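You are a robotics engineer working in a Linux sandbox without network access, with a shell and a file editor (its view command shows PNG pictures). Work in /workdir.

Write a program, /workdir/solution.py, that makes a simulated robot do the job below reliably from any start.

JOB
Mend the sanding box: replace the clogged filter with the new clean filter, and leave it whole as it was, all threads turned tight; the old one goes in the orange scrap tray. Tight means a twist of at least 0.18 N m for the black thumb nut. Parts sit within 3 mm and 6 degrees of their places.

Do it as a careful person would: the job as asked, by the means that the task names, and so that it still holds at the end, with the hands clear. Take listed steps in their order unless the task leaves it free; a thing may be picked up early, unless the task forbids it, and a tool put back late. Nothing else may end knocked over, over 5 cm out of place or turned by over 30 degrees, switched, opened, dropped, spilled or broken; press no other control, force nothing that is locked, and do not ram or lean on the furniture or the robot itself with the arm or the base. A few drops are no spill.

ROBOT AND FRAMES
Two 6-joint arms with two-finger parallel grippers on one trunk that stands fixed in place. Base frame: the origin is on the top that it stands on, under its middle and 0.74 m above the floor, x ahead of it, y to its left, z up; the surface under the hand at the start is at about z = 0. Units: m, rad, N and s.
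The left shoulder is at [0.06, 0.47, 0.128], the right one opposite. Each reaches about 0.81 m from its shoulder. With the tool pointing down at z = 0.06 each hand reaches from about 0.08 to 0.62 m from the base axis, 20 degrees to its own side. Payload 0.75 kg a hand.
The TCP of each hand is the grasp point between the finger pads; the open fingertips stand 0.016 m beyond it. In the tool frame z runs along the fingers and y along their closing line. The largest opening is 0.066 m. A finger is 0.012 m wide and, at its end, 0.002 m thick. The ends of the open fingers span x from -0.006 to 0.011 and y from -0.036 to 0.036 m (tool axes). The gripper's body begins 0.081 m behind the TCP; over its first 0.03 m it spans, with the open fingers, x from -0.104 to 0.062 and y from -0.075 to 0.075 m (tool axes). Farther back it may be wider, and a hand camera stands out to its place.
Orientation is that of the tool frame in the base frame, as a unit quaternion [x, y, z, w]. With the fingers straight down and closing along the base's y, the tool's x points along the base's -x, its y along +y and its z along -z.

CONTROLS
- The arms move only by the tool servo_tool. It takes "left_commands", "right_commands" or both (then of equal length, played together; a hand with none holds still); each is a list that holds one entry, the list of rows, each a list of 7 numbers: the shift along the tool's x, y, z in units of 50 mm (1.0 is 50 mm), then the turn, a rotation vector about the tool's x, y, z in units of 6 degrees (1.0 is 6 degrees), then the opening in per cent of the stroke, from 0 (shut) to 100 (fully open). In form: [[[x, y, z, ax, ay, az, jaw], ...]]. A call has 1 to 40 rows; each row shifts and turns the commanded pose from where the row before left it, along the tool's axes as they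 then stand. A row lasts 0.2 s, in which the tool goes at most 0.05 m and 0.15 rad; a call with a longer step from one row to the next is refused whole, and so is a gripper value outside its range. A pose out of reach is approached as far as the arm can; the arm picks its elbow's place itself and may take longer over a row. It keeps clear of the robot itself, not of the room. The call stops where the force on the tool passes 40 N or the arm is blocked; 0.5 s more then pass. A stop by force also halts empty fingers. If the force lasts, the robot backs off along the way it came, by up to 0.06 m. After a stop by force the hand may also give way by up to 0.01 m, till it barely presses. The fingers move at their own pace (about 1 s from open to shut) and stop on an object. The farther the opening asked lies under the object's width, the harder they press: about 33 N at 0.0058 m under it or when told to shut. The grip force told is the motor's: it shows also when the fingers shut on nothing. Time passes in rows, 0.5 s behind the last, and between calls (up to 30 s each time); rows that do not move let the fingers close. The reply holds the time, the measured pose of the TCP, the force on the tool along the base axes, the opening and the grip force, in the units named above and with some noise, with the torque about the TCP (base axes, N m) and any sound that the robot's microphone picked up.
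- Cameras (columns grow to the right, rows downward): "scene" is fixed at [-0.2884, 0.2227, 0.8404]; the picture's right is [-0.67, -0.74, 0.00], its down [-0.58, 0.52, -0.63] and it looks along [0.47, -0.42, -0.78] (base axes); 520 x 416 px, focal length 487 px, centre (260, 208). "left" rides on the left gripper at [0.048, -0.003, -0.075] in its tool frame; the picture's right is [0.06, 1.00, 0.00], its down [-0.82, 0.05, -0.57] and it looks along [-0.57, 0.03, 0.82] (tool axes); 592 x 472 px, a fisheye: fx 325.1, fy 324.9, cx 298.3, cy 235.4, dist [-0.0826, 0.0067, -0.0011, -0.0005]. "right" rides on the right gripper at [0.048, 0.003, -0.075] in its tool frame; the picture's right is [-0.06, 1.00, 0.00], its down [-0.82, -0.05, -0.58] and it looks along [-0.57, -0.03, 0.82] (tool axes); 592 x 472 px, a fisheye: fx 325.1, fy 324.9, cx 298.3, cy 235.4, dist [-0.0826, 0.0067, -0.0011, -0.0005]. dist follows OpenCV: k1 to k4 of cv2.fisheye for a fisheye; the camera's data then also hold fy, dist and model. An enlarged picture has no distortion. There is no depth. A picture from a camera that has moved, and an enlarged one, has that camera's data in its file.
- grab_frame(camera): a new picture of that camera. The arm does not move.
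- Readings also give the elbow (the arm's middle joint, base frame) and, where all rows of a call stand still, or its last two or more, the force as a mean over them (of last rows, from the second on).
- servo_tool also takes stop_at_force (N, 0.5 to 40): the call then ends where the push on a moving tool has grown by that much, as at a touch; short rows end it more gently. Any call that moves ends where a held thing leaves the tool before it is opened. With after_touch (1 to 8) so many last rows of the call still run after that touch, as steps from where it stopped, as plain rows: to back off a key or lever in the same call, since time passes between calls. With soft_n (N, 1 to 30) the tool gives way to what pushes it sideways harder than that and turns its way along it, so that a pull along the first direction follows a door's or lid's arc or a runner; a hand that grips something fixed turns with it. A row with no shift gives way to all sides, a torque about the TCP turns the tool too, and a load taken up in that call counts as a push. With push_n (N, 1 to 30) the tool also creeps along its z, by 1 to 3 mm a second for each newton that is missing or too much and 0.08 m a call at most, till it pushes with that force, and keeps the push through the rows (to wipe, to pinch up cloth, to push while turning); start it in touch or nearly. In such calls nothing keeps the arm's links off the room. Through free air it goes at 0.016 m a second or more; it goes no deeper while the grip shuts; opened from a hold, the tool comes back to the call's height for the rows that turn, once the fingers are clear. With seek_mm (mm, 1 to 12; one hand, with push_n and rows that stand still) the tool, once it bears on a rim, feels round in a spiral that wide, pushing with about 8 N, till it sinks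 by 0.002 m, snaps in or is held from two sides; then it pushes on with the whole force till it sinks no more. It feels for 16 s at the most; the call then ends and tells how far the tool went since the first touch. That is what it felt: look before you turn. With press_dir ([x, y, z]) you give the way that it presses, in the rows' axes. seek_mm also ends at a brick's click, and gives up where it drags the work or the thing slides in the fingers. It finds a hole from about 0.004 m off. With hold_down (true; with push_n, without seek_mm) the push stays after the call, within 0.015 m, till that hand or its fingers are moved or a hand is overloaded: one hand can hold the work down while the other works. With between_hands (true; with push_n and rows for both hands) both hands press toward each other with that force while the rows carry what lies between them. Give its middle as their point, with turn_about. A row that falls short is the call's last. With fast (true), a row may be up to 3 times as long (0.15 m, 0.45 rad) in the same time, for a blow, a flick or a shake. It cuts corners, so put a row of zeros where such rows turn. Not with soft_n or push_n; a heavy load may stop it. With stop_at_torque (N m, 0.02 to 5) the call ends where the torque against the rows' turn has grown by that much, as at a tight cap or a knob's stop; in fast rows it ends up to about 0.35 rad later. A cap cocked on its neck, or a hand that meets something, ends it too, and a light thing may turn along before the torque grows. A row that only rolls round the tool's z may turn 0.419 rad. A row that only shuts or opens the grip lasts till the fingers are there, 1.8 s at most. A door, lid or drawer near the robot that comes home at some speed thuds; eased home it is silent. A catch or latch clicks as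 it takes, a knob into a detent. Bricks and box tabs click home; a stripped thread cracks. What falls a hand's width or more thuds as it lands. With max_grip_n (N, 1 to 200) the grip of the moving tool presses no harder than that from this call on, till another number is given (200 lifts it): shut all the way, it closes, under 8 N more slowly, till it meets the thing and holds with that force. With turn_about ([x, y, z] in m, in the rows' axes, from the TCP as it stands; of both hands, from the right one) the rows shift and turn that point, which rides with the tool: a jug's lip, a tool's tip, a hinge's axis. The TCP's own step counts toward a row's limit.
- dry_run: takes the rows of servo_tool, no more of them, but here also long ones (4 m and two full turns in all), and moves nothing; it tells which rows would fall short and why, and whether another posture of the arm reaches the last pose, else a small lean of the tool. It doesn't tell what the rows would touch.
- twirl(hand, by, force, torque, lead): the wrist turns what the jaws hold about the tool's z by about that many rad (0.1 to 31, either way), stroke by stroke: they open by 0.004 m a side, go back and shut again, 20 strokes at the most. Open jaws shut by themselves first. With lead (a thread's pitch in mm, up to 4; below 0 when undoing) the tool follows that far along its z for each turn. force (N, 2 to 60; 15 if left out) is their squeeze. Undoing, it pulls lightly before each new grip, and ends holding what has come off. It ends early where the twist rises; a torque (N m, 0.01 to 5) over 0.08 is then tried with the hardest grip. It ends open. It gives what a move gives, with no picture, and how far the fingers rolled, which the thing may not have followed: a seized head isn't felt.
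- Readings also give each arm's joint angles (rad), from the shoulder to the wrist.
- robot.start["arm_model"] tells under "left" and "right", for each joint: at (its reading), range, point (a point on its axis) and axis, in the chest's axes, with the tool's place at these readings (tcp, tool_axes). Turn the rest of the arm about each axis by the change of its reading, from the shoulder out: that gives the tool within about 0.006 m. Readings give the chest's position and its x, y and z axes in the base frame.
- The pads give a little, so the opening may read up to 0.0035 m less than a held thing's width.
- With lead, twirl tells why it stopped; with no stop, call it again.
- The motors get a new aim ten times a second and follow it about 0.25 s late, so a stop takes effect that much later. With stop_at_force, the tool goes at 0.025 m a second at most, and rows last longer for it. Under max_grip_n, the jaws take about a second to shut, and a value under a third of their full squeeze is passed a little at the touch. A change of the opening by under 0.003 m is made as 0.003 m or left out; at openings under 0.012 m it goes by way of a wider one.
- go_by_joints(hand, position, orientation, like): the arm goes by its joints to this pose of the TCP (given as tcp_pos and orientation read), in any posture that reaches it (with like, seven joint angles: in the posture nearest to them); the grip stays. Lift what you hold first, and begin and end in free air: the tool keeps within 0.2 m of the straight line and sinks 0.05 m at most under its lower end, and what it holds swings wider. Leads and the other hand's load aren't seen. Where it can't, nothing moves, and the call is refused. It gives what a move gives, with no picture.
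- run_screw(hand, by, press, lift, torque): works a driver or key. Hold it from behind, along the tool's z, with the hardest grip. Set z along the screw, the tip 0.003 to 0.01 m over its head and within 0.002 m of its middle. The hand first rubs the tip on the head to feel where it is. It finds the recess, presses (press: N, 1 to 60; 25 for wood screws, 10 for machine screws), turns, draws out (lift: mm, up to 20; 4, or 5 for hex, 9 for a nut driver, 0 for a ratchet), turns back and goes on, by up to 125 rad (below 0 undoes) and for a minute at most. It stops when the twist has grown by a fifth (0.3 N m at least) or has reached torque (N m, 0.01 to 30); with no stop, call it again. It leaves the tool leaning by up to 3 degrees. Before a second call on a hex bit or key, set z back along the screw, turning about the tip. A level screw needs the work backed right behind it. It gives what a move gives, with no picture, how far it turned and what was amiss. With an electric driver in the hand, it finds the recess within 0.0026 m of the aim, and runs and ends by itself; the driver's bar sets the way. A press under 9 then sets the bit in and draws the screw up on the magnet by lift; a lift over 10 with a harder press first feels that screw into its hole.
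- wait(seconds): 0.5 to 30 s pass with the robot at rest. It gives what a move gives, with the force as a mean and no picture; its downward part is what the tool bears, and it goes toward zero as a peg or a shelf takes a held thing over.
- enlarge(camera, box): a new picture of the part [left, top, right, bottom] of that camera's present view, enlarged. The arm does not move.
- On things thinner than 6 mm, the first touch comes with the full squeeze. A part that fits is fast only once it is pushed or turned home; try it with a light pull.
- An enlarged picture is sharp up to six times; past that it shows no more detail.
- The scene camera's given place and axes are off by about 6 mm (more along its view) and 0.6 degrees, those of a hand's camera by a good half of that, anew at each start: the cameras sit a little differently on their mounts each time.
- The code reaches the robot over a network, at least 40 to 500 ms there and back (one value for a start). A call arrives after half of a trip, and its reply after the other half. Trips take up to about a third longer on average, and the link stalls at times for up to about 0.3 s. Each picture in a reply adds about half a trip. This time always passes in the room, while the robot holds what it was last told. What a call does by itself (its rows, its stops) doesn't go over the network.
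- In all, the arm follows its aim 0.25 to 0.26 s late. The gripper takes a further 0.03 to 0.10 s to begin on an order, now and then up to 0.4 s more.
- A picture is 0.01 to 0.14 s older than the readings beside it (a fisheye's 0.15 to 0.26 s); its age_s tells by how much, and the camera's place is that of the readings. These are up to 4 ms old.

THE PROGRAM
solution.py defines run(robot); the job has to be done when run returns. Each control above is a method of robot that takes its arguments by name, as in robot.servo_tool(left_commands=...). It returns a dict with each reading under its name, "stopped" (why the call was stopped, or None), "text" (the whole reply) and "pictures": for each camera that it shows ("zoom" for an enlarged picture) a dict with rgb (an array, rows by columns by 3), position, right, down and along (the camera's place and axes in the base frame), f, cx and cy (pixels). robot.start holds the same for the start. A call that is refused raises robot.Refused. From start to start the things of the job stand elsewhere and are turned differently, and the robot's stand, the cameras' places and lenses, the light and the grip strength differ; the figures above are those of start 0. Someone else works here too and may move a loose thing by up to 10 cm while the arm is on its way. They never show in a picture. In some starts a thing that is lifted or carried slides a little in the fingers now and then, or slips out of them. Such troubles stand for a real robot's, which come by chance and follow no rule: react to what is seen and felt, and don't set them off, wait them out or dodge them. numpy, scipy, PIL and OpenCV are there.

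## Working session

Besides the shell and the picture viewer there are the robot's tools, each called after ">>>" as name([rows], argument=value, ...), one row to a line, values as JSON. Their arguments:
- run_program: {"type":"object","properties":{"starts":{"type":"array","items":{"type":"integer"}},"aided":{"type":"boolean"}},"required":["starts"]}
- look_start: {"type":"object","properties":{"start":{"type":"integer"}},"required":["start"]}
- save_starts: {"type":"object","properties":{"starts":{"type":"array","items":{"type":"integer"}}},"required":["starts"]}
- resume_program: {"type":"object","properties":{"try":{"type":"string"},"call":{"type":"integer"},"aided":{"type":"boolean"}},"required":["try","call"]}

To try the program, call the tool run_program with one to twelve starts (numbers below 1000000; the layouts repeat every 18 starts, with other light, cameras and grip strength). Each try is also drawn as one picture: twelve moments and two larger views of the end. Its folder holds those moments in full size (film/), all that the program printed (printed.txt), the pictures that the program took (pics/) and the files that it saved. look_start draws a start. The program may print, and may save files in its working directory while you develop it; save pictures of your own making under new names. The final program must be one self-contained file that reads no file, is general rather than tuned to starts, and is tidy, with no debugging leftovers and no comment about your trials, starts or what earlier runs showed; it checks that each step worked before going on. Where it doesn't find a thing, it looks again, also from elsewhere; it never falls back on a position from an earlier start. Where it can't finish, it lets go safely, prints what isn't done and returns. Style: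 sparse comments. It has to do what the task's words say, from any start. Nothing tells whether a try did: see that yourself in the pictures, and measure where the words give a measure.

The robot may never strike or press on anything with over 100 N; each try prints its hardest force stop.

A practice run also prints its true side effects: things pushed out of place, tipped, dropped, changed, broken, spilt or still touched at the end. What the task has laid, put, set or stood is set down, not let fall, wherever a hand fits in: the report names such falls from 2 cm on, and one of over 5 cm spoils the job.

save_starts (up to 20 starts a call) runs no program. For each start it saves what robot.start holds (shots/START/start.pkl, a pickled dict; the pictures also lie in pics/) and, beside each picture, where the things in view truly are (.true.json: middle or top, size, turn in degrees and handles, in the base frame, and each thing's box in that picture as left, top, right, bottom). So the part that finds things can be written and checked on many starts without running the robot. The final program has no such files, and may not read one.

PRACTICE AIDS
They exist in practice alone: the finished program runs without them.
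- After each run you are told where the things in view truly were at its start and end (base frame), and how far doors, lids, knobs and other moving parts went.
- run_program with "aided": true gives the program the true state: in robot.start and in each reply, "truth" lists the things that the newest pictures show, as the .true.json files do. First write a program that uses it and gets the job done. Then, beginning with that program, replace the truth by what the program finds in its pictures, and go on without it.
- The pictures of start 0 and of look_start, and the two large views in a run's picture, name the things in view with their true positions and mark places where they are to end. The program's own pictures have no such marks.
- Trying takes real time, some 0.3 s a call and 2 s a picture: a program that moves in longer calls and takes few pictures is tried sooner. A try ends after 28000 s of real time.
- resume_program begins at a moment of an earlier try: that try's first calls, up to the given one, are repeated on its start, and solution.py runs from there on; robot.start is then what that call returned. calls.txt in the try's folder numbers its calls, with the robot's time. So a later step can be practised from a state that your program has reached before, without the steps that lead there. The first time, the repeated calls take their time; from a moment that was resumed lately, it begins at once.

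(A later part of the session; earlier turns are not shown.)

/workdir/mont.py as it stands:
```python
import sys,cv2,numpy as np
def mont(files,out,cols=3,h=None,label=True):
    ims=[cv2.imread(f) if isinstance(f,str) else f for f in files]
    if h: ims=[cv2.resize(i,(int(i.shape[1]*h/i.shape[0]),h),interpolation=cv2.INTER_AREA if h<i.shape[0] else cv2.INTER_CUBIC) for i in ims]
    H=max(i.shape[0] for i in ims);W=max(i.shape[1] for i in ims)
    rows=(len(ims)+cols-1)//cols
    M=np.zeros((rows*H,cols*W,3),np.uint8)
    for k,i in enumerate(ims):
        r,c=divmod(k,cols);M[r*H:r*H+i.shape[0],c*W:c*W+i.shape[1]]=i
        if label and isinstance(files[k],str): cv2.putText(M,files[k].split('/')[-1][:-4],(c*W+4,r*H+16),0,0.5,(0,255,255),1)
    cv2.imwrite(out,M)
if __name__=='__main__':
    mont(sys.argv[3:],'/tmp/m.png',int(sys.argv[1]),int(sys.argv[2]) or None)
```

```bash
cd /workdir; cat src/c_shapes.py src/d_arm.py src/z_dev.py
```

```text
# ---------------------------------------------------------------- the parts, in mm

BOX_HEIGHT = 74 * MM
POCKET = 21.5 * MM  # from the top of the box down to the frame of a seated filter
STUD_X, STUD_HEIGHT = 78 * MM, 17.5 * MM
NUT_HEIGHT = 15 * MM
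PLATE = 3 * MM
MAT = 10 * MM
PITCH, THREAD = 1 * MM, 5.5 * MM  # of a stud, and the length over which a nut engages it


def grille_shape():
    """Origin: the middle of the plate's upper face."""
    edges = []
    slats = 12.25 * np.arange(-4, 5)
    for s in (1, -1):
        edges += [line((-64, y + 3 * s, 0), (64, y + 3 * s, 0), (0, -s, 0), 1, 6, 3) for y in slats]
        edges += [line((64 * s, y + 3, 0), (64 * s, y + 9.25, 0), (s, 0, 0), 1, 2) for y in slats[:-1]]
        edges += [line((92 * s, -52, 0), (92 * s, 52, 0), (-s, 0, 0))]
        edges += [line((64 * s, 52 * t, 0), (92 * s, 52 * t, 0), (0, -t, 0), 0, 4) for t in (1, -1)]
        edges += [circle((78 * s, 0, 0), 3.7, 0, 12), line((20 * s, -3, 17.5), (20 * s, 3, 17.5), (-s, 0, 0), 0, 1),
                  line((-20, 3 * s, 17.5), (20, 3 * s, 17.5), (0, -s, 0), 0, 4)]
    blocks = [block(-64, 64, y - 3, y + 3, -3, 0) for y in slats]
    return Shape(edges, blocks + [block(64, 92, -52, 52, -3, 0), block(-92, -64, -52, 52, -3, 0),
                                  block(-20, 20, -3, 3, 0, 17.5)])


def nut_shape():
    """Origin: the middle of the upper face."""
    return Shape([circle((0, 0, 0), 13.6, 0, 48), circle((0, 0, 0), 3.3, -1, 24), circle((0, 0, -11.4), 13.7, -1, 48)],
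                 [block(-a, a, -b, b, -11.4, 0) for a, b in ((13, 5), (5, 13), (10, 10))])


def filter_shape():
    """Origin: the middle of the frame's upper face."""
    edges = [rectangle(59, 34.9, 0, 1)]
    for s in (1, -1):
        edges += [line((-56, 32 * s, 0), (56, 32 * s, 0), (0, s, 0), 1),
                  line((-56, 4 * s, 0), (56, 4 * s, 0), (0, -s, 0), 1),
                  line((-15, 4 * s, 18), (15, 4 * s, 18), (0, -s, 0), 1)]
        edges += [line((56.1 * s, 4 * t, 0), (56.1 * s, 32 * t, 0), (s, 0, 0), 1) for t in (1, -1)]
    return Shape(edges, [block(-59, 59, -35, 35, -20.5, 0), block(-16, 16, -4, 4, 0, 18)])


def stud_shape():
    """Origin: the middle of the tip."""
    return Shape([circle((0, 0, 0), 1.95, 1, 12)])


def box_shape():
    """Origin: the middle of the upper face."""
    walls = [block(60, 94, -56, 56, -74, -2), block(-94, -60, -56, 56, -74, -2),
             block(-94, 94, 36, 56, -74, -2), block(-94, 94, -56, -36, -74, -2)]
    body = Shape([rectangle(94, 56, 0), rectangle(62.5, 38.7, 0, -1, 4)], walls)
    return body + STUD.shifted(STUD_X, 0, STUD_HEIGHT) + STUD.shifted(-STUD_X, 0, STUD_HEIGHT)


def tray_shape():
    """Origin: the middle of the rim's upper face."""
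    return Shape([rectangle(85, 60, 0, 0, 4, 12), rectangle(82, 57, 0, 0, 4, 10)])


def finger_shape(opening):
    """The outline that the hand's camera sees, in the tool's frame."""
    edges, y = [], opening / 2 / MM - 0.1
    for s in (1, -1):
        edges += [line((8.68, s * y, 16), (-1.13, s * y, 16), (0, s, 0), -1, 2, 2),
                  line((-1.13, s * y, 16), (-19.35, s * (y + 5.1), -34), (0, s, 0), -1, 1.8, 2),
                  line((8.68, s * (y + 2.14), 16), (14.66, s * (y + 15.25), -14), (0, 0, -1), -1, 1.4)]
    return Shape(edges)


FINGER_HULLS = ([(8.7, 0, 16), (-1.1, 0, 16), (8.7, 2.1, 16), (-32, 8.6, -68), (19, 24, -34), (19, 5, -34)],
                [(21, 5, -30), (21, 45, -30), (-32, 8.6, -68), (-32, 60, -68), (21, 5, -68), (21, 70, -68)])
STUD = stud_shape()
GRILLE, NUT, FILTER, BOX, TRAY = grille_shape(), nut_shape(), filter_shape(), box_shape(), tray_shape()


# ---------------------------------------------------------------- an arm and its camera

JOINTS = [0, 1, 3, 4, 5, 6]
FRICTION = np.array([1.5, 17, 6.5, 2.5, 2.5, 2.0]) * 1e-3  # rad by which each joint trails its command
STROKE = 0.066


class Arm:
    def __init__(self, robot, name):
        self.robot, self.name, self.side = robot, name, 1 if name == 'left' else -1
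        model = robot.start['arm_model'][name]
        chest = pose(np.array(robot.start['chest axes']).T, robot.start['chest position'])
        self.home = np.array(model['at'])[JOINTS]
        self.limits = np.array(model['range'])[JOINTS]
        self.points = apply(chest, np.array(model['point'])[JOINTS])
        axes = np.array(model['axis'])[JOINTS] @ chest[:3, :3].T
        self.axes = axes / norm(axes, axis=1)[:, None]
        tool = chest @ pose(np.array(model['tool_axes']).T, model['tcp'])
        self.home_tool = pose(Rotation.from_matrix(tool[:3, :3]).as_matrix(), tool[:3, 3])
        self.shoulder = self.points[1]
        along = np.array([-0.5736, 0.0342 * self.side, 0.8184])
        right = np.array([0.0598 * self.side, 0.9982, 0])
        axes = Rotation.from_matrix(np.array([right, np.cross(along, right), along]).T).as_matrix()
        self.given_mount = self.mount = pose(axes, [0.048, -0.003 * self.side, -0.075])
        self.error = np.zeros(6)  # from the tool as it is read to the tool as it truly stands
        self.lead = np.zeros(6)  # of the joints' commands over their readings
        self.jaw = STROKE
        self.load = self.held = None  # the part in the fingers and its pose in the tool's frame
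        self.take(robot.start)

    def forward(self, q):
        T, columns = np.eye(4), []
        for axis, point, angle in zip(self.axes, self.points, q - self.home):
            columns.append((T[:3, :3] @ axis, apply(T, point)))
            R = turn(axis * angle)
            T = T @ pose(R, point - R @ point)
        T = T @ self.home_tool
        return T, np.array([np.r_[np.cross(a, T[:3, 3] - p), a] for a, p in columns]).T

    def solve(self, target, q):
        for _ in range(40):
            T, J = self.forward(q)
            miss = gap(T, target)
            if np.abs(miss).max() < 1e-6:
                break
            step = np.linalg.solve(J.T @ J + 1e-5 * np.eye(6), J.T @ miss)
            q = q + step * min(1, 0.3 / np.abs(step).max())
        return q

    def take(self, reply):
        self.reply = reply
        get = lambda key: reply[f'{self.name}_{key}']
        self.read = pose(Rotation.from_quat(get('orientation')).as_matrix(), get('tcp_pos'))
        self.q = self.solve(self.read, np.array(get('joint angles'))[JOINTS])
        self.opening, self.force = get('opening'), np.array(get('wrist_force'))

    @property
    def tool(self):
        return moved(self.read, self.error)

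    def rows(self, path, pace):
        rows = []
        for A, B in zip(path, path[1:]):
            d, r = B[:3, 3] - A[:3, 3], turn_of(A[:3, :3].T @ B[:3, :3])
            count = int(max(1, np.ceil(norm(d) / pace), np.ceil(norm(r) / min(0.14, 8 * pace))))
            for i in range(count):
                R = A[:3, :3] @ turn(r * i / count)
                rows.append([*(R.T @ d / count / 0.05), *(r / count / (6 * DEG))])
        return rows

    def send(self, rows, **options):
        before = self.q
        jaw = float(np.clip(100 * self.jaw / STROKE, 0, 100))
        rows = [[float(v) for v in row] + [jaw] for row in rows]
        for i in range(0, len(rows), 40):
            self.take(self.robot.servo_tool(**{self.name + '_commands': [rows[i:i + 40]]}, **options))
            if self.reply['stopped']:
                note(self.name, 'stopped', self.reply['stopped'])  #dev
                break
        if self.load and self.opening < 0.6 * self.load.width:
            part, self.load, self.lead = self.load, None, np.zeros(6)
            part.place = level([*apply(self.tool, self.held[:3, 3])[:2], part.height + MAT], heading(self.tool))
            raise Mishap(f'the {part.name} slipped out of the fingers')
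        return self.q - before

    def wrist(self, target):
        """The roll joint's angle at a pose with the fingers down."""
        x, y = target[:2, 3] - self.shoulder[:2]
        return self.side * wrap(heading(target) - np.arctan2(y, x))

    def joints(self, target):
        aim = moved(target, -self.error)
        x, y = aim[:2, 3] - self.shoulder[:2]
        return self.solve(aim, np.r_[-self.side * np.arctan2(y, x), self.q[1:5], self.wrist(aim)])

    def step(self, target, pace=0.02, free=True, **options):
        """One move towards a true tool pose, each joint's command leading by its friction."""
        aim = self.joints(target)
        way = aim - self.q
        moving = np.abs(way) > 0.6e-3
        lead = np.where(moving, np.sign(way) * FRICTION, np.clip(self.lead, -0.7 * FRICTION, 0.7 * FRICTION))
        lead = np.where(moving & (self.lead * np.sign(way) > FRICTION) & free, self.lead, lead)
        path = [self.forward(q)[0] for q in (self.q + self.lead, self.q + lead, aim + lead)]
        if abs(way[5]) > 1.5:
            middle = self.forward((self.q + aim) / 2 + lead)[0]
            path.insert(2, pose(middle[:3, :3], (path[1][:3, 3] + path[2][:3, 3]) / 2))
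        elif norm(gap(path[1], path[2])[:3]) < 0.004:
            del path[1]
        went = self.send(self.rows(path, pace), **options)
        joints_log(self, way, went, lead, free)  #dev
        self.lead = lead + way - went
        if self.reply['stopped']:
            self.lead = np.zeros(6)
            raise Mishap(f'the {self.name} hand was stopped')
        if free:
            self.lead = np.where(moving & (went * np.sign(way) > 1e-3), np.sign(way) * FRICTION, self.lead)
            self.lead = np.clip(self.lead, -FRICTION - 0.004, FRICTION + 0.004)
        trace(self, 'step', target)  #dev

    def off(self, target):
        d = gap(self.tool, target)
        return norm(d[:2]), abs(d[2]), norm(d[3:])

    def settle(self, target, across=0.5 * MM, height=1.2 * MM, angle=0.5 * DEG, tries=10, pace=0.02):
        for _ in range(tries):
            if all(np.less(self.off(target), (across, height, angle))):
                return True
            self.step(target, pace)
        return all(np.less(self.off(target), (across, height, angle)))

    def grip(self, opening, **options):
        self.jaw = opening
        self.lead = self.lead - self.send([[0] * 6], **options)

    def roll(self, angle, pace=0.415, **options):
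        """Rolls the wrist; a positive angle drives a right-hand thread in."""
        count = int(abs(angle) / pace) + 1
        went = self.send([[0, 0, 0, 0, 0, angle / count / (6 * DEG)]] * count, **options)
        self.lead = self.lead - went
        self.lead[5] -= self.side * angle
        if self.reply['stopped']:
            self.lead = np.zeros(6)
        return -self.side * went[5]

    def picture(self):
        view = View(self.robot.grab_frame(camera=self.name)['pictures'][self.name])
        view.read = view.camera @ inv(self.given_mount)
        view.camera = moved(view.read, self.error) @ self.mount
        keep(self, view)  #dev
        return view

    def look(self):
        view = self.picture()
        fingers = np.zeros_like(view.free)
        t = np.linspace(0, 1, 6)[:, None]
        for s in (1, -1):
            for hull in FINGER_HULLS:
                P = apply(inv(self.mount), (np.array(hull) * MM + [0, self.opening / 2, 0]) * [1, s, 1])
                for corners in combinations(P, 3):
                    rim = np.vstack([a + (b - a) * t for a, b in zip(corners, corners[1:] + corners[:1])])
                    cv2.fillPoly(fingers, [np.round(view.project(rim)).astype(np.int32)], 1)
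        view.free[cv2.dilate(fingers, np.ones((7, 7), np.uint8)) > 0] = 0
        return view

    def calibrate(self):
        """Finds the camera's true place on the hand from the outline of the open fingers."""
        view, shape = self.picture(), finger_shape(self.opening)
        prior = inv(self.given_mount)
        sigma = [0.004, 0.004, 0.008, 0.005, 0.005, 0.005]
        starts = [shift(x, y, z) @ prior for x in (-0.004, 0, 0.004) for y in (-0.004, 0, 0.004)
                  for z in (-0.008, 0, 0.008)]
        best = best_of(fit(view, shape, prior, sigma, (14, 10, 6, 4, 2, 2), start, np.eye(4)) for start in starts)
        note(self.name, 'mount', best.share, best.count, to_vector(prior @ inv(best.T)) * UNITS)  #dev
        if best.share > 0.85:
            self.mount = inv(best.T)
        return best.share > 0.85

    def learn(self, view, found, yaw=None):
        """Takes the hand's true lean from the fit of a level thing, and its turn too if the thing's is known."""
        seen = view.camera @ found.T
        change = level((0, 0, 0), yaw_of(seen) if yaw is None else yaw)[:3, :3] @ seen[:3, :3].T
        self.error[3:] = turn_of(change @ turn(self.error[3:]))
        view.camera = moved(view.read, self.error) @ self.mount

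import pickle
np.set_printoptions(precision=2, suppress=True, linewidth=200)
UNITS = np.array([1e3, 1e3, 1e3, 57.3, 57.3, 57.3])
LOG = []
DEV = dict(n=0)
def note(*a):
    with open('notes.txt', 'a') as f:
        print('%d %.0f' % (DEV['n'], DEV.get('t', 0)), *[round(float(x), 2) if isinstance(x, (float, np.floating)) else x for x in a], file=f)
def trace(arm, what, target):
    with open('trace.txt', 'a') as f:
        print(DEV['n'], arm.reply.get('clock'), arm.name[0], what, arm.tool[:3, 3] * 1e3, 'miss', -gap(arm.tool, target) * UNITS, 'lead', (arm.lead * 1e3).round(0), 'F', arm.force, 'op %.1f' % (arm.opening * 1e3), file=f)
JL = []
def joints_log(arm, way, went, lead, free):
    JL.append(dict(call=DEV['n'], n=arm.name, way=way, went=went, lead=lead, before=arm.lead.copy(), free=free, q=arm.q.copy(), F=arm.force, load=arm.load and arm.load.name))
def keep(arm, view):
    LOG.append(dict(call=DEV['n'], n=arm.name, mount=arm.mount.copy(), error=arm.error.copy(), op=arm.opening, read=view.read, camera=view.camera, tag=DEV.get('tag'), truth=DEV.get('truth'), held=arm.held, load=arm.load and arm.load.name))
class Spy:
    def __init__(s, robot):
        s.robot = robot; s.start = robot.start; s.Refused = robot.Refused
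    def __getattr__(s, name):
        def call(**k):
            r = getattr(s.robot, name)(**k); DEV['n'] += 1
            DEV['t'] = r.get('clock', DEV.get('t', 0))
            if 'truth' in r: DEV['truth'] = r['truth']
            return r
        return call
def truth(name):
    return [(t['centre'], t['yaw'], t['tilt']) for t in DEV.get('truth', []) if t['name'] == name]
def run(robot):
    try:
        main(Spy(robot))
    except Exception as e:
        import traceback; note('CRASH', traceback.format_exc()); print('CRASH', repr(e))
    finally:
        pickle.dump(LOG, open('log.pkl', 'wb')); pickle.dump(JL, open('joints.pkl', 'wb'))
```

```bash
cd /workdir; cat src/e_job.py
```

```text
# ---------------------------------------------------------------- finding and handling parts

CARRY = 0.16  # height of the TCP at which a part in the hand clears the box
PAD = 3.8 * MM  # from the middle of the pads to the TCP
CONTACT = 5.5  # N of upward force that friction alone doesn't give
LOOKOUTS = [(0.16, 0.34), (0.16, 0.22), (0.27, 0.34), (0.27, 0.18), (0.16, 0.1), (0.27, 0.02), (0.16, -0.04),
            (0.3, 0.46)]


class Part:
    def __init__(self, name, shape, height, least, width=0.0, grasp=(0, 0, 0)):
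        self.name, self.shape = name, shape
        self.height = height  # of its origin over its foot
        self.least = least  # share of its edges that a sighting has to confirm
        self.width = width  # opening at which the fingers hold it
        self.grasp = downward(grasp, 0)
        self.round = shape is NUT
        self.contrast = 3.0 if self.round else 6.0
        self.place = self.twin = None


def facing(arm, place):
    """The place, or the same turned end for end, whichever asks less of the wrist."""
    return min((place, place @ level((0, 0, 0), np.pi)), key=lambda T: abs(arm.wrist(T @ downward((0, 0, 0), 0))))


def travel(arm, target, height=CARRY):
    """Up, across and down to a pose."""
    here = arm.tool
    if norm(gap(here, target)[:2]) > 0.02 or norm(gap(here, target)[3:]) > 20 * DEG:
        if here[2, 3] < height - 0.01:
            arm.step(shift(z=height - here[2, 3]) @ here)
        arm.step(shift(z=max(0, height - target[2, 3])) @ target)
    if not arm.settle(target, 3 * MM, 4 * MM, 3 * DEG, tries=5):
        raise Mishap(f'the {arm.name} hand falls short of its aim')


def rest(arm):
    travel(arm, downward((0.24, 0.33 * arm.side, 0.22), 0), 0.19)


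class Hands:
    """Sighting, picking and placing, by either arm."""

    box = None

    def accept(self, arm, part, view, fits, yaw=None):
        twin = part.twin and part.twin.place
        if twin is not None:
            fits = [f for f in fits if norm(gap(view.camera @ f.T, twin)[:2]) > 0.025]
        best = best_of(fits)
        if best.T is not None: note(arm.name[0], 'sees', part.name, best.share, best.count, (view.camera @ best.T)[:3, 3] * 1e3, yaw_of(view.camera @ best.T) / DEG, 'tilt', tilt_of(view.camera @ best.T) / DEG, 'err', arm.error[3:] / DEG)  #dev
        if best.share < part.least or best.count < 50:
            return False
        if part is self.box:
            if yaw is not None:
                off = wrap(yaw - yaw_of(view.camera @ best.T), np.pi)
                yaw = yaw_of(view.camera @ best.T) + off if abs(off) < 8 * DEG else None
            arm.learn(view, best, yaw)
        part.place = view.camera @ best.T
        return True

    def options(self, arm, part):
        return dict(contrast=part.contrast, others=[(arm.load.shape, inv(arm.mount) @ arm.held)] if arm.load else [])

    def sight(self, arm, part, radius=0.0, yaw=None):
        """Looks for a part at its place, or within a radius of it."""
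        view, options = arm.look(), self.options(arm, part)
        sigma = [0.005] * 3 + ([0.01, 0.01, 0.002] if part.round else [0.03] * 3)
        fits = [fit(view, part.shape, inv(view.camera) @ part.place, sigma, **options)]
        if radius:
            yaws = yaw_of(part.place) + np.array([0] if part.round else range(-12, 13, 3)) * DEG
            fits += search(view, part.shape, part.place[:3, 3], radius, yaws, np.arange(-14, 15, 7) * MM,
                           0.01 if part.round else 0.06, **options)
        return self.accept(arm, part, view, fits, yaw)

    def scan(self, arm, part):
        """Looks for a part all over the camera's view, on the table and on the box."""
        view, options = arm.look(), self.options(arm, part)
        yaws = [-arm.side * np.pi / 2] if part.round else np.arange(0, 180, 4) * DEG
        fits = []
        for floor in [MAT] + [MAT + BOX_HEIGHT] * (part.width > 0):
            centre = np.r_[apply(arm.tool, (-0.03, 0, 0))[:2], floor + part.height]
            fits += search(view, part.shape, centre, 0.18, yaws, (-10 * MM, 0), 0.01 if part.round else 0.06, **options)
        return self.accept(arm, part, view, fits)

    def overlook(self, arm, part, **options):
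        place = facing(arm, part.place)
        x, y, z = apply(place, (-0.03, 0, 0.11))
        travel(arm, downward((x, y, max(z, CARRY)), yaw_of(place)))
        return self.sight(arm, part, 0.05, **options)

    def find(self, arm, part, **options):
        """Brings the hand over a part; looks about if it isn't where it was seen last."""
        if not arm.load:
            arm.jaw = STROKE
        if part.place is not None:
            if self.overlook(arm, part, **options) or self.scan(arm, part) and self.overlook(arm, part):
                return
        for x, y in LOOKOUTS:
            travel(arm, downward((x, y * arm.side, 0.23), -arm.side * np.pi / 2))
            if self.scan(arm, part) and self.overlook(arm, part):
                return
        raise Trouble(f'the {part.name} is nowhere to be seen')

    def track(self, arm, part):
        if not (self.sight(arm, part) or self.sight(arm, part, 0.03)):
            raise Mishap(f'lost sight of the {part.name}')

    def approach(self, arm, part, aim, heights):
        """Comes down on aim(), a tool pose that follows from the part's place, sighting the part on the way."""
        for height in heights:
            for _ in range(4):
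                if height > 0.02:
                    travel(arm, shift(z=height) @ aim())
                else:
                    arm.settle(shift(z=height) @ aim(), 1 * MM, 1.5 * MM, 1 * DEG, pace=0.006)
                self.track(arm, part)
                if all(np.less(arm.off(shift(z=height) @ aim()), (max(1.5 * MM, height / 8), 6 * MM, 3 * DEG))):
                    break
            else:
                raise Mishap(f'the hand does not come to rest over the {part.name}')

    def close_on(self, arm, part):
        arm.grip(0)
        note(arm.name[0], 'grips', part.name, arm.opening * 1e3, to_vector(inv(facing(arm, part.place) @ part.grasp) @ arm.tool) * UNITS)  #dev
        if abs(arm.opening - part.width) > 2 * MM:
            arm.grip(part.width + 0.014)
            raise Mishap(f'the fingers missed the {part.name}')
        arm.held = inv(arm.tool) @ facing(arm, part.place)
        arm.held[1, 3] = 0
        arm.load = part

    def lift(self, arm, by):
        start = arm.tool
        for height in np.linspace(0, by, int(by / 0.012) + 2)[1:]:
            arm.step(shift(z=height) @ start, 0.005)

    def pick(self, arm, part):
        if arm.load:
            return
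        self.find(arm, part)
        arm.jaw = part.width + 0.018
        self.approach(arm, part, lambda: facing(arm, part.place) @ part.grasp, (0.045, 0.018, 0))
        self.close_on(arm, part)
        self.lift(arm, 0.045)

    def feel(self, arm):
        """Measures how the part lies in the fingers."""
        part, view = arm.load, arm.look()
        prior = inv(arm.mount) @ arm.held
        sigma = [0.003, 0.001, 0.003] + ([0.01, 0.03, 0.002] if part.round else [0.03, 0.06, 0.03])
        starts = [prior @ from_vector(np.array([x, 0, z, 0, pitch, 0])) for x in (0, -0.004, 0.004)
                  for z in (0, -0.004, 0.004) for pitch in (0, -0.08, 0.08)]
        best = best_of(fit(view, part.shape, prior, sigma, start=T, contrast=part.contrast) for T in starts)
        note(arm.name[0], 'feels', part.name, best.share, best.count, to_vector(part.grasp @ arm.mount @ best.T) * UNITS)  #dev
        if best.share > 0.75 * part.least:
            arm.held = arm.mount @ best.T

    def lower(self, arm, place, start, beyond):
        """Goes down in small steps till the part bears; tells how high over the place it then is."""
        target = place @ inv(arm.held)
        arm.settle(shift(z=start + 3 * MM) @ target, 1 * MM, 2 * MM, pace=0.006)
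        arm.settle(shift(z=start) @ target, height=1.5 * MM, angle=0.3 * DEG, pace=0.004)
        for height in np.arange(start - 1.5 * MM, -beyond, -1.5 * MM):
            arm.step(shift(z=height) @ target, 0.004, free=False)
            if arm.force[2] > CONTACT:
                break
        left = gap(target, arm.tool)[2]
        note(arm.name[0], 'lowered', arm.load.name, gap(target, arm.tool) * UNITS, 'aim', height * 1e3, arm.force, truth(dict(nut='black thumb nut', grille='slatted grille').get(arm.load.name.split()[-1], arm.load.name)))  #dev
        arm.step(arm.tool, free=False)
        return left

    def release(self, arm):
        part, arm.load = arm.load, None
        part.place = arm.tool @ arm.held
        for _ in range(4):
            arm.grip(part.width + 0.014)
            if arm.opening > arm.jaw - 2 * MM:
                break
            arm.step(shift(z=2 * MM) @ arm.tool)
        return part

    def withdraw(self, arm):
        part = self.release(arm)
        self.lift(arm, 0.04)
        self.track(arm, part)

    def set_down(self, arm, place):
        place = facing(arm, place)
        travel(arm, shift(z=0.03) @ place @ inv(arm.held))
        self.feel(arm)
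        self.lower(arm, place, 10 * MM, 14 * MM)
        self.withdraw(arm)


# ---------------------------------------------------------------- the job

SWING = 2.7  # how far the wrist rolls either way in a stroke
RISE = PITCH * SWING / np.pi
SEARCH = [(0, 0)] + [(r * np.cos(a), r * np.sin(a)) for r, n in ((1.3 * MM, 6), (2.6 * MM, 10))
                     for a in np.arange(n) * 2 * np.pi / n]
COVERED = GRILLE.shifted(0, 0, PLATE)


class Job(Hands):
    def __init__(self, robot):
        self.robot = robot
        self.left, self.right = self.arms = Arm(robot, 'left'), Arm(robot, 'right')
        self.box = Part('box', COVERED, BOX_HEIGHT, 0.5)
        self.tray = Part('tray', TRAY, 25 * MM, 0.5)
        self.grille = Part('grille', GRILLE.unsigned(), PLATE, 0.5, 5.3 * MM, (PAD, 0, 20 * MM))
        self.old, self.new = (Part(name, FILTER, 20.5 * MM, 0.5, 7 * MM, (PAD, 0, 20 * MM))
                              for name in ('clogged filter', 'clean filter'))
        self.nuts = {arm: Part(f'{arm.name} nut', NUT, NUT_HEIGHT, 0.45, 26.5 * MM, (0, 0, 7 * MM)) for arm in self.arms}
        for a, b in ((self.old, self.new), tuple(self.nuts.values())):
            a.twin, b.twin = b, a
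        self.yaw = None

    def on_box(self, arm, x, y, z):
        return facing(arm, self.box.place) @ shift(x, y, z)

    def on_stud(self, arm, height=0.0):
        """The place of this arm's nut, so far above its seat."""
        return self.on_box(arm, -STUD_X, 0, PLATE + NUT_HEIGHT + height)

    def beside_box(self, part, x, y, floor):
        place = level(self.box.place[:3, 3] + (x, y, floor + part.height - BOX_HEIGHT - MAT), 0)
        return place @ level((0, 0, 0), np.pi / 2) if part.round else place

    def prepare(self, arm):
        for y in (0.34, 0.42, 0.28):
            arm.jaw = STROKE
            arm.step(downward((0.27, 0.3 * arm.side, 0.26), 0))
            arm.step(downward((0.27, y * arm.side, 0.15), 0))
            if arm.calibrate():
                return
        raise Trouble(f'the {arm.name} camera does not show the fingers clearly')

    def spot_box(self):
        view = View(self.robot.grab_frame(camera='scene')['pictures']['scene'])
        closed = GRILLE + NUT.shifted(STUD_X, 0, NUT_HEIGHT) + NUT.shifted(-STUD_X, 0, NUT_HEIGHT)
        best = best_of(search(view, closed, (0.25, 0, MAT + BOX_HEIGHT + PLATE), 0.25, np.arange(0, 180, 4) * DEG,
                              lean=0.02))
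        note('scene', best.share, (view.camera @ best.T)[:3, 3] * 1e3, yaw_of(view.camera @ best.T) / DEG)  #dev
        if best.share > 0.5:
            seen = view.camera @ best.T
            self.yaw = yaw_of(seen)
            self.box.place = level((*seen[:2, 3], MAT + BOX_HEIGHT), self.yaw)

    def stroke(self, arm, height, way, **options):
        """Winds the open hand back, takes the nut and turns it: way is 1 to tighten, -1 to undo."""
        nut = self.nuts[arm]
        arm.grip(nut.width + 0.011)
        arm.roll(arm.side * arm.q[5] - way * SWING)
        self.track(arm, self.box)
        centre = apply(self.on_stud(arm, height), nut.grasp[:3, 3])
        arm.settle(downward(centre, heading(arm.tool)), 0.7 * MM, 1.2 * MM, 0.7 * DEG, pace=0.006)
        arm.grip(0)
        if abs(arm.opening - nut.width) > 2 * MM:
            raise Mishap(f'the fingers missed the {nut.name}')
        if way > 0:
            arm.step(shift(z=-1.5 * MM) @ arm.tool, free=False)
        turned = arm.roll(2 * way * SWING, **options)
        note(arm.name[0], 'stroke', height * 1e3, turned, arm.opening * 1e3, (inv(self.on_stud(arm)) @ arm.tool)[:3, 3] * 1e3, arm.force, arm.reply[arm.name + '_moment'], truth('black thumb nut'))  #dev
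        return turned

    def nut_height(self, arm, guess):
        """How far the nut stands above its seat; the hand is open around it afterwards."""
        nut = self.nuts[arm]
        arm.grip(nut.width + 0.011)
        arm.roll(arm.side * (arm.q[5] - arm.wrist(self.on_stud(arm) @ nut.grasp)))
        arm.settle(self.on_stud(arm, guess) @ nut.grasp, 1 * MM, 2 * MM, 1 * DEG, pace=0.006)
        self.track(arm, self.box)
        view = arm.look()
        prior = inv(view.camera) @ self.on_stud(arm, guess)
        best = best_of(fit(view, NUT, prior, [0.4 * MM, 0.4 * MM, 4 * MM, 0.01, 0.01, 0.002], (6, 4, 3, 2, 2),
                           prior @ shift(z=z * MM), contrast=nut.contrast) for z in range(-6, 7, 2))
        nut.place = view.camera @ best.T
        note(arm.name[0], 'nut height', best.share, best.count, (inv(self.on_stud(arm)) @ nut.place)[:3, 3] * 1e3, truth('black thumb nut'))  #dev
        if best.share < 0.3:
            raise Mishap(f'the {nut.name} is not on its stud')
        return (inv(self.on_stud(arm)) @ nut.place)[2, 3]

    def comes_off(self, arm):
        nut = self.nuts[arm]
        height = self.nut_height(arm, THREAD)
        if height < THREAD / 2:
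            return False
        arm.settle(self.on_stud(arm, height) @ nut.grasp, 0.7 * MM, 1.2 * MM, pace=0.006)
        self.close_on(arm, nut)
        start, before = arm.tool, gap(self.box.place, arm.tool)[2]
        for rise in (2 * MM, 4 * MM, 6 * MM):
            arm.step(shift(z=rise) @ start, 0.004, free=False)
            if arm.force[2] < -9:
                break
        self.track(arm, self.box)
        note(arm.name[0], 'pull', (gap(self.box.place, arm.tool)[2] - before) * 1e3, arm.force)  #dev
        if gap(self.box.place, arm.tool)[2] - before > 2 * MM:
            return True
        arm.step(start, 0.004, free=False)
        arm.load = None
        return False

    def reach_stud(self, arm, height):
        nut = self.nuts[arm]
        self.find(arm, self.box, yaw=self.yaw)
        arm.jaw = nut.width + 0.014
        self.approach(arm, self.box, lambda: self.on_stud(arm, height) @ nut.grasp, (0.03, 0.014))

    def take_nut_off(self, arm):
        nut = self.nuts[arm]
        if not nut.loose:
            self.reach_stud(arm, 0)
            arm.step(self.on_stud(arm, 4 * MM) @ nut.grasp, 0.005)
            for count in range(1, 21):
                self.stroke(arm, min((count - 1) * RISE, THREAD), -1)
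                if count * RISE > THREAD + PITCH and count % 2 == 0 and self.comes_off(arm):
                    break
            else:
                raise Trouble(f'the {nut.name} does not come off')
            nut.loose = True
            self.lift(arm, 0.016)
        self.pick(arm, nut)
        self.set_down(arm, self.beside_box(nut, 0.14, 0.06 * arm.side, MAT))

    def take_grille_off(self, arm):
        if self.box.shape is COVERED:
            self.find(arm, self.box)
            self.grille.place = self.on_box(arm, 0, 0, PLATE)
        self.pick(arm, self.grille)
        self.box.shape = BOX
        self.set_down(arm, self.beside_box(self.grille, 0.11, 0.37, 0))

    def scrap_filter(self, arm):
        if not arm.load:
            self.find(arm, self.tray)
        if self.old.place is None:
            self.find(arm, self.box)
            self.old.place = self.on_box(arm, 0, 0, -POCKET)
        self.pick(arm, self.old)
        inside = lambda: facing(arm, self.tray.place) @ shift(z=-0.5 * MM)
        travel(arm, shift(z=0.04) @ inside() @ inv(arm.held))
        if not self.sight(arm, self.tray, 0.03):
            self.find(arm, self.tray)
        self.set_down(arm, inside())
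        if norm(gap(self.old.place, inside())[:3]) > 0.02:
            raise Mishap('the clogged filter is not in the tray')

    def fit_filter(self, arm):
        seat = lambda: self.on_box(arm, 0, 0, -POCKET)
        if not arm.load:
            self.find(arm, self.box)
        self.pick(arm, self.new)
        travel(arm, shift(z=0.075) @ seat() @ inv(arm.held))
        for x, y in SEARCH[:7]:
            self.feel(arm)
            self.approach(arm, self.box, lambda: seat() @ inv(arm.held), (0.052,))
            if self.lower(arm, seat() @ shift(2 * x, 2 * y), 0.047, 6 * MM) < 4 * MM:
                break
            self.lift(arm, gap(arm.tool, shift(z=0.052) @ seat() @ inv(arm.held))[2])
        else:
            raise Mishap('the clean filter does not go in')
        self.withdraw(arm)
        self.track(arm, self.box)
        self.check(self.new, seat())

    def check(self, part, seat):
        off = gap(seat, part.place)
        note('check', part.name, off[:3] * 1e3, tilt_of(inv(seat) @ part.place) / DEG, wrap(yaw_of(part.place) - yaw_of(seat), np.pi) / DEG)  #dev
        if norm(off[:3]) > 3 * MM or tilt_of(inv(seat) @ part.place) > 2.5 * DEG:
            raise Mishap(f'the {part.name} does not sit in its place')

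    def fit_grille(self, arm):
        grille = self.grille
        seat = lambda: self.on_box(arm, 0, 0, PLATE)
        if not arm.load:
            self.find(arm, self.box)
            self.approach(arm, self.box, lambda: seat() @ grille.grasp, (0.04, 0.02))
        self.pick(arm, grille)
        travel(arm, shift(z=0.035) @ seat() @ inv(arm.held))
        for x, y in SEARCH:
            self.feel(arm)
            self.lower(arm, seat() @ shift(x, y), STUD_HEIGHT + 4 * MM, 4 * MM)
            self.feel(arm)
            ends = apply(inv(seat()) @ arm.tool @ arm.held, [(-STUD_X, 0, 0), (STUD_X, 0, 0)])
            note('ends', ends * 1e3)  #dev
            if ends[:, 2].max() < 5 * MM:
                break
            self.lift(arm, 0.025)
        else:
            raise Mishap('the grille does not go over the studs')
        self.withdraw(arm)
        self.check(grille, seat())
        self.box.shape = COVERED

    def fit_nut(self, arm):
        nut = self.nuts[arm]
        if nut.loose:
            self.pick(arm, nut)
            self.feel(arm)
            seat = lambda: self.on_stud(arm, THREAD)
            travel(arm, shift(z=0.035) @ seat() @ inv(arm.held), 0.145)
            for x, y in SEARCH:
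                self.feel(arm)
                self.approach(arm, self.box, lambda: seat() @ inv(arm.held), (0.016,))
                if self.lower(arm, seat() @ shift(x, y), 12 * MM, 4 * MM) < 4 * MM:
                    break
                self.lift(arm, 0.006)
            else:
                raise Mishap(f'the {nut.name} does not go on its stud')
            self.release(arm)
            nut.loose = False
        else:
            self.reach_stud(arm, THREAD)
        self.tighten(arm)
        self.lift(arm, 0.03)

    def steps(self):
        left, right = self.arms
        return [('taking off the left nut', left, self.take_nut_off),
                ('taking off the right nut', right, self.take_nut_off),
                ('taking off the grille', left, self.take_grille_off),
                ('putting the clogged filter in the tray', left, self.scrap_filter),
                ('fitting the clean filter', right, self.fit_filter),
                ('fitting the grille', left, self.fit_grille),
                ('fitting and tightening the left nut', left, self.fit_nut),
                ('fitting and tightening the right nut', right, self.fit_nut)]

    def attempt(self, arm, step):
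        for left in (3, 2, 1, 0):
            try:
                return step(arm)
            except Mishap as mishap:
                note('MISHAP', mishap)  #dev
                if not left:
                    raise
                print(f'Trying again: {mishap}.')
                if not arm.load:
                    arm.grip(max(arm.jaw, arm.opening + 0.012))
                self.lift(arm, 0.03)

    def work(self, steps):
        for nut in self.nuts.values(): nut.loose = False
        for arm in self.arms:
            self.prepare(arm)
            rest(arm)
        self.spot_box()
        while steps:
            _, arm, step = steps[0]
            note('=====', _)  #dev
            self.attempt(arm, step)
            steps.pop(0)
            if not steps or steps[0][1] is not arm:
                rest(arm)
```

```bash
cd /workdir; cat dev/e7.py dev/lib.py dev/ed.py dev/mock.py
```

```text
def say(a,what,r=None):
    if r is not None:
        a.take(r);a.lead[:]=0
    r=a.reply;t=r['text'].split('\n')
    note(what,r['stopped'],[x for x in t if not x.startswith(('left_','right_','chest','clock'))],a.tool[:3,3]*1e3,'q7',a.q[5],'op',a.opening*1e3,a.force,r[a.name+'_moment'],truth('black thumb nut'),truth('sanding box'))
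def tighten(self,arm):
    self.nut_height(arm,THREAD)
    for k in range(12):
        h=max(0,THREAD-k*RISE)
        if k<4: self.stroke(arm,h,1,stop_at_torque=0.2)
        else: self.stroke(arm,h,1,pace=0.14,stop_at_torque=0.15)
        if arm.reply['stopped']: break
    say(arm,'STOP')
    if arm.name=='left':
        for k in range(6):
            arm.roll(0.04);say(arm,'more')
            if abs(arm.reply['left_moment'][2])>0.4:break
    else:
        self.nut_height(arm,0);arm.jaw=0.037
        say(arm,'twirl',self.robot.twirl(hand=arm.name,by=1.5,torque=0.28,lead=1))
    self.nut_height(arm,0)
Job.tighten=tighten
def main(robot):
    job=Job(robot);steps=job.steps()
    if abs(robot.start['left_tcp_pos'][1]-0.0201)<0.002: steps=[steps[i] for i in (0,6,1,7)]
    job.work(steps)
import sys,json,pickle,glob,os
sys.path.insert(0,'/workdir');sys.path.insert(0,'/workdir/dev')
for _f in ('a_geom','b_vision','c_shapes','d_arm'): exec(open(f'/workdir/src/{_f}.py').read())
from mont import mont
np.set_printoptions(precision=2,suppress=True,linewidth=200)
UNITS=np.array([1e3,1e3,1e3,57.3,57.3,57.3])
def note(*a): pass
def pic(path):
    p=json.load(open(path[:-4]+'.json'));p['rgb']=np.ascontiguousarray(cv2.imread(path)[...,::-1]);return p
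def draw(v,k=2,gamma=1,marks=None):
    im=cv2.resize((255*(v.rgb[...,::-1]/255.)**gamma).astype(np.uint8),None,fx=k,fy=k,interpolation=cv2.INTER_CUBIC)
    for uv,ag in ([v.marks] if marks is None else marks):
        for p,a in zip(uv,np.broadcast_to(ag,len(uv))): cv2.circle(im,tuple(int(x) for x in np.round(((p+.5)*k-.5)*8)),9,(0,int(255*a),int(255*(1-a))),-1,cv2.LINE_AA,3)
    return im
def rectify(v,T,x0,x1,y0,y1,res,z=0):
    """T: thing in camera frame"""
    X,Y=np.meshgrid(np.arange(x0,x1,res),np.arange(y0,y1,res));P=np.stack([X,-Y,0*X+z],-1)*MM
    return np.ascontiguousarray(v.sample(v.project(apply(T,P)),v.rgb)[...,::-1])
def bundle(views,Ts,fn,g,sg,iters=8,reach=3):
    g=np.array(g,float);g0=g.copy();n=len(g);Ts=list(Ts)
    for it in range(iters):
        S=fn(g);D=[(fn(g+1e-3*np.eye(n)[i]).edges[:,:3]-S.edges[:,:3])/1e-3 for i in range(n)]
        S.edges=np.c_[S.edges,np.arange(len(S.edges))]
        N=n+6*len(views);H=np.zeros((N,N));b=np.zeros(N);rs=[]
        for k,(v,T) in enumerate(zip(views,Ts)):
            E,P,uv,nn=visible_edges(v,S,T,());idx=E[:,10].astype(int)
            off,st=nearest_edges(v,uv,nn,E[:,9],reach)
            gr=np.stack([((v.project(P+d*1e-5)-uv)*nn).sum(1)/1e-5 for d in T[:3,:3].T],1)
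            J=np.zeros((len(E),N));J[:,n+6*k:n+6*k+6]=np.c_[gr,np.cross(E[:,:3],gr)]
            for i in range(n):J[:,i]=(gr*D[i][idx]).sum(1)
            w=st**2/(st**2+36)/(1+(off/(reach/3))**2)**1.5
            H+=J.T@(J*w[:,None]);b+=J.T@(w*off);v.marks=(uv,st**2/(st**2+36)*np.exp(-off**2));rs.append(v.marks[1].mean())
        H[:n,:n]+=np.diag(1/np.array(sg,float)**2);b[:n]-=(g-g0)/np.array(sg,float)**2;H[n:,n:]+=np.eye(N-n)*1e2
        d=np.linalg.solve(H,b);g+=d[:n]
        Ts=[T@from_vector(d[n+6*k:n+6*k+6]) for k,T in enumerate(Ts)]
    return g,Ts,np.array(rs)
class Bot: pass
def fake(start=0,name='left'):
    r=Bot();r.start=pickle.load(open(f'/workdir/shots/{start%18}/start.pkl','rb'));return Arm(r,name)
def keep(*a): pass
_A={}
def load(run):
    L=pickle.load(open(f'/workdir/runs/{run}/log.pkl','rb'));L=[l for l in L if 'camera' in l]
    F=sorted([f for f in glob.glob(f'/workdir/runs/{run}/pics/*.png') if f.endswith(('left.png','right.png')) and not os.path.basename(f).startswith('000_')],key=lambda f:int(os.path.basename(f).split('_')[0]))
    F=F[len(F)-len(L):]
    for l,f in zip(L,F):
        l['file']=f;l['k']=int(os.path.basename(f).split('_')[0]);assert l['n'] in os.path.basename(f)
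    return L
def view_of(l,zoom=False):
    if l['n'] not in _A:_A[l['n']]=fake(0,l['n'])
    a=_A[l['n']];a.mount,a.error,a.opening=l['mount'],l['error'],l['op']
    p=pic(l['file'] if not zoom else os.path.dirname(l['file'])+'/%03d_zoom.png'%(l['k']+1))
    a.robot.grab_frame=lambda camera:dict(pictures={camera:p})
    v=a.look();v.tool=v.camera@inv(a.mount);return v
def sub(f,a,b):
    f='/workdir/'+f;s=open(f).read();assert s.count(a)==1,(f,s.count(a),a);open(f,'w').write(s.replace(a,b,1))
def between(f,a,b,new):
    f='/workdir/'+f;s=open(f).read();i=s.index(a);j=s.index(b,i+1) if b else len(s);open(f,'w').write(s[:i]+new+s[j:])
# kinematic stand-in that only exercises the code paths
import os,pickle,json,sys,numpy as np,cv2
os.makedirs('/tmp/mock',exist_ok=True);os.chdir('/tmp/mock');os.system('rm -f *.txt')
G={};exec(open('/workdir/solution.py').read(),G);globals().update({k:v for k,v in G.items() if not k.startswith('__')})
S=pickle.load(open(f'/workdir/shots/{sys.argv[1] if len(sys.argv)>1 else 1}/start.pkl','rb'))
class Bot:
    class Refused(Exception):pass
    def __init__(s):
        s.start=S;s.r={k:v for k,v in S.items() if k!='pictures'};s.K={n:Arm(s,n) for n in ('left','right')};s.r['text']='';s.r['stopped']=None;s.turn={'left':0,'right':0}
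    def servo_tool(s,**k):
        s.r['stopped']=None
        for n,a in s.K.items():
            if n+'_commands' not in k:continue
            rows=k[n+'_commands'][0];assert 1<=len(rows)<=40
            T=a.read;q=a.q
            for r in rows:
                r=np.array(r);assert norm(r[:3])<=1.0001 and (norm(r[3:6])*6*DEG<=.15 or (not r[:5].any() and abs(r[5])*6*DEG<=.419)),r
                T=T@pose(turn(r[3:6]*6*DEG),r[:3]*.05);q=a.solve(T,q)
                if r[6]==0 and not r[:2].any(): s.turn[n]+=r[5]*6*DEG
            if not (np.all(q>a.limits[:,0]-.02) and np.all(q<a.limits[:,1]+.02)): print('LIMIT',n,q,T[:3,3])
            s.r[n+'_tcp_pos']=T[:3,3];s.r[n+'_orientation']=Rotation.from_matrix(T[:3,:3]).as_quat();s.r[n+'_joint angles']=np.insert(q,2,0)
            s.r[n+'_opening']=r[6]*.00066 if r[6]>0 else (s.r[n+'_opening'] if s.r[n+'_opening']<.027 and s.was[n]==0 else .0265 if s.r[n+'_opening']>.03 else .006)
            s.r[n+'_wrist_force']=[0,0,9*(T[2,3]<FLOOR[0])];s.was[n]=r[6];s.r[n+'_moment']=[0,0,0]
            if 'stop_at_torque' in k and s.turn[n]>-12:s.r['stopped']='torque';s.r[n+'_moment']=[0,0,.3]
            a.take(s.r);s.r['clock']+=len(rows)*.2+.7
        return dict(s.r)
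    was={'left':1,'right':1}
    def twirl(s,**k):return dict(s.r)
    def wait(s,**k):return dict(s.r)
    def grab_frame(s,camera):
        p=dict(S['pictures'][camera])
        if camera!='scene':
            C=s.K[camera].read@s.K[camera].given_mount;p.update(position=C[:3,3],right=C[:3,0],down=C[:3,1],along=C[:3,2])
        return dict(pictures={camera:p})
fit0,cand0=G['fit'],G['candidates']
def fit(view,shape,prior,*a,**k):
    if view.dist is None:return fit0(view,shape,prior,*a,**k)
    fit0(view,shape,prior,*a,**k);return Fit(prior,.9,200)
def cand(view,shape,centre,*a,**k):
    c=cand0(view,shape,centre,*a,**k);return c if view.dist is None else [level(centre,0)]
G['FRICTION']*=0;G['fit']=fit;G['candidates']=cand
low0=Hands.lower;FLOOR=[-1]
def low(s,arm,place,*a,**k):
    FLOOR[0]=(place@inv(arm.held))[2,3];r=low0(s,arm,place,*a,**k);FLOOR[0]=-1;return r
Hands.lower=low
G['run'](Bot())
os.system('grep -A30 CRASH notes.txt; grep -e MISHAP -e ===== notes.txt; tail -1 notes.txt')
```

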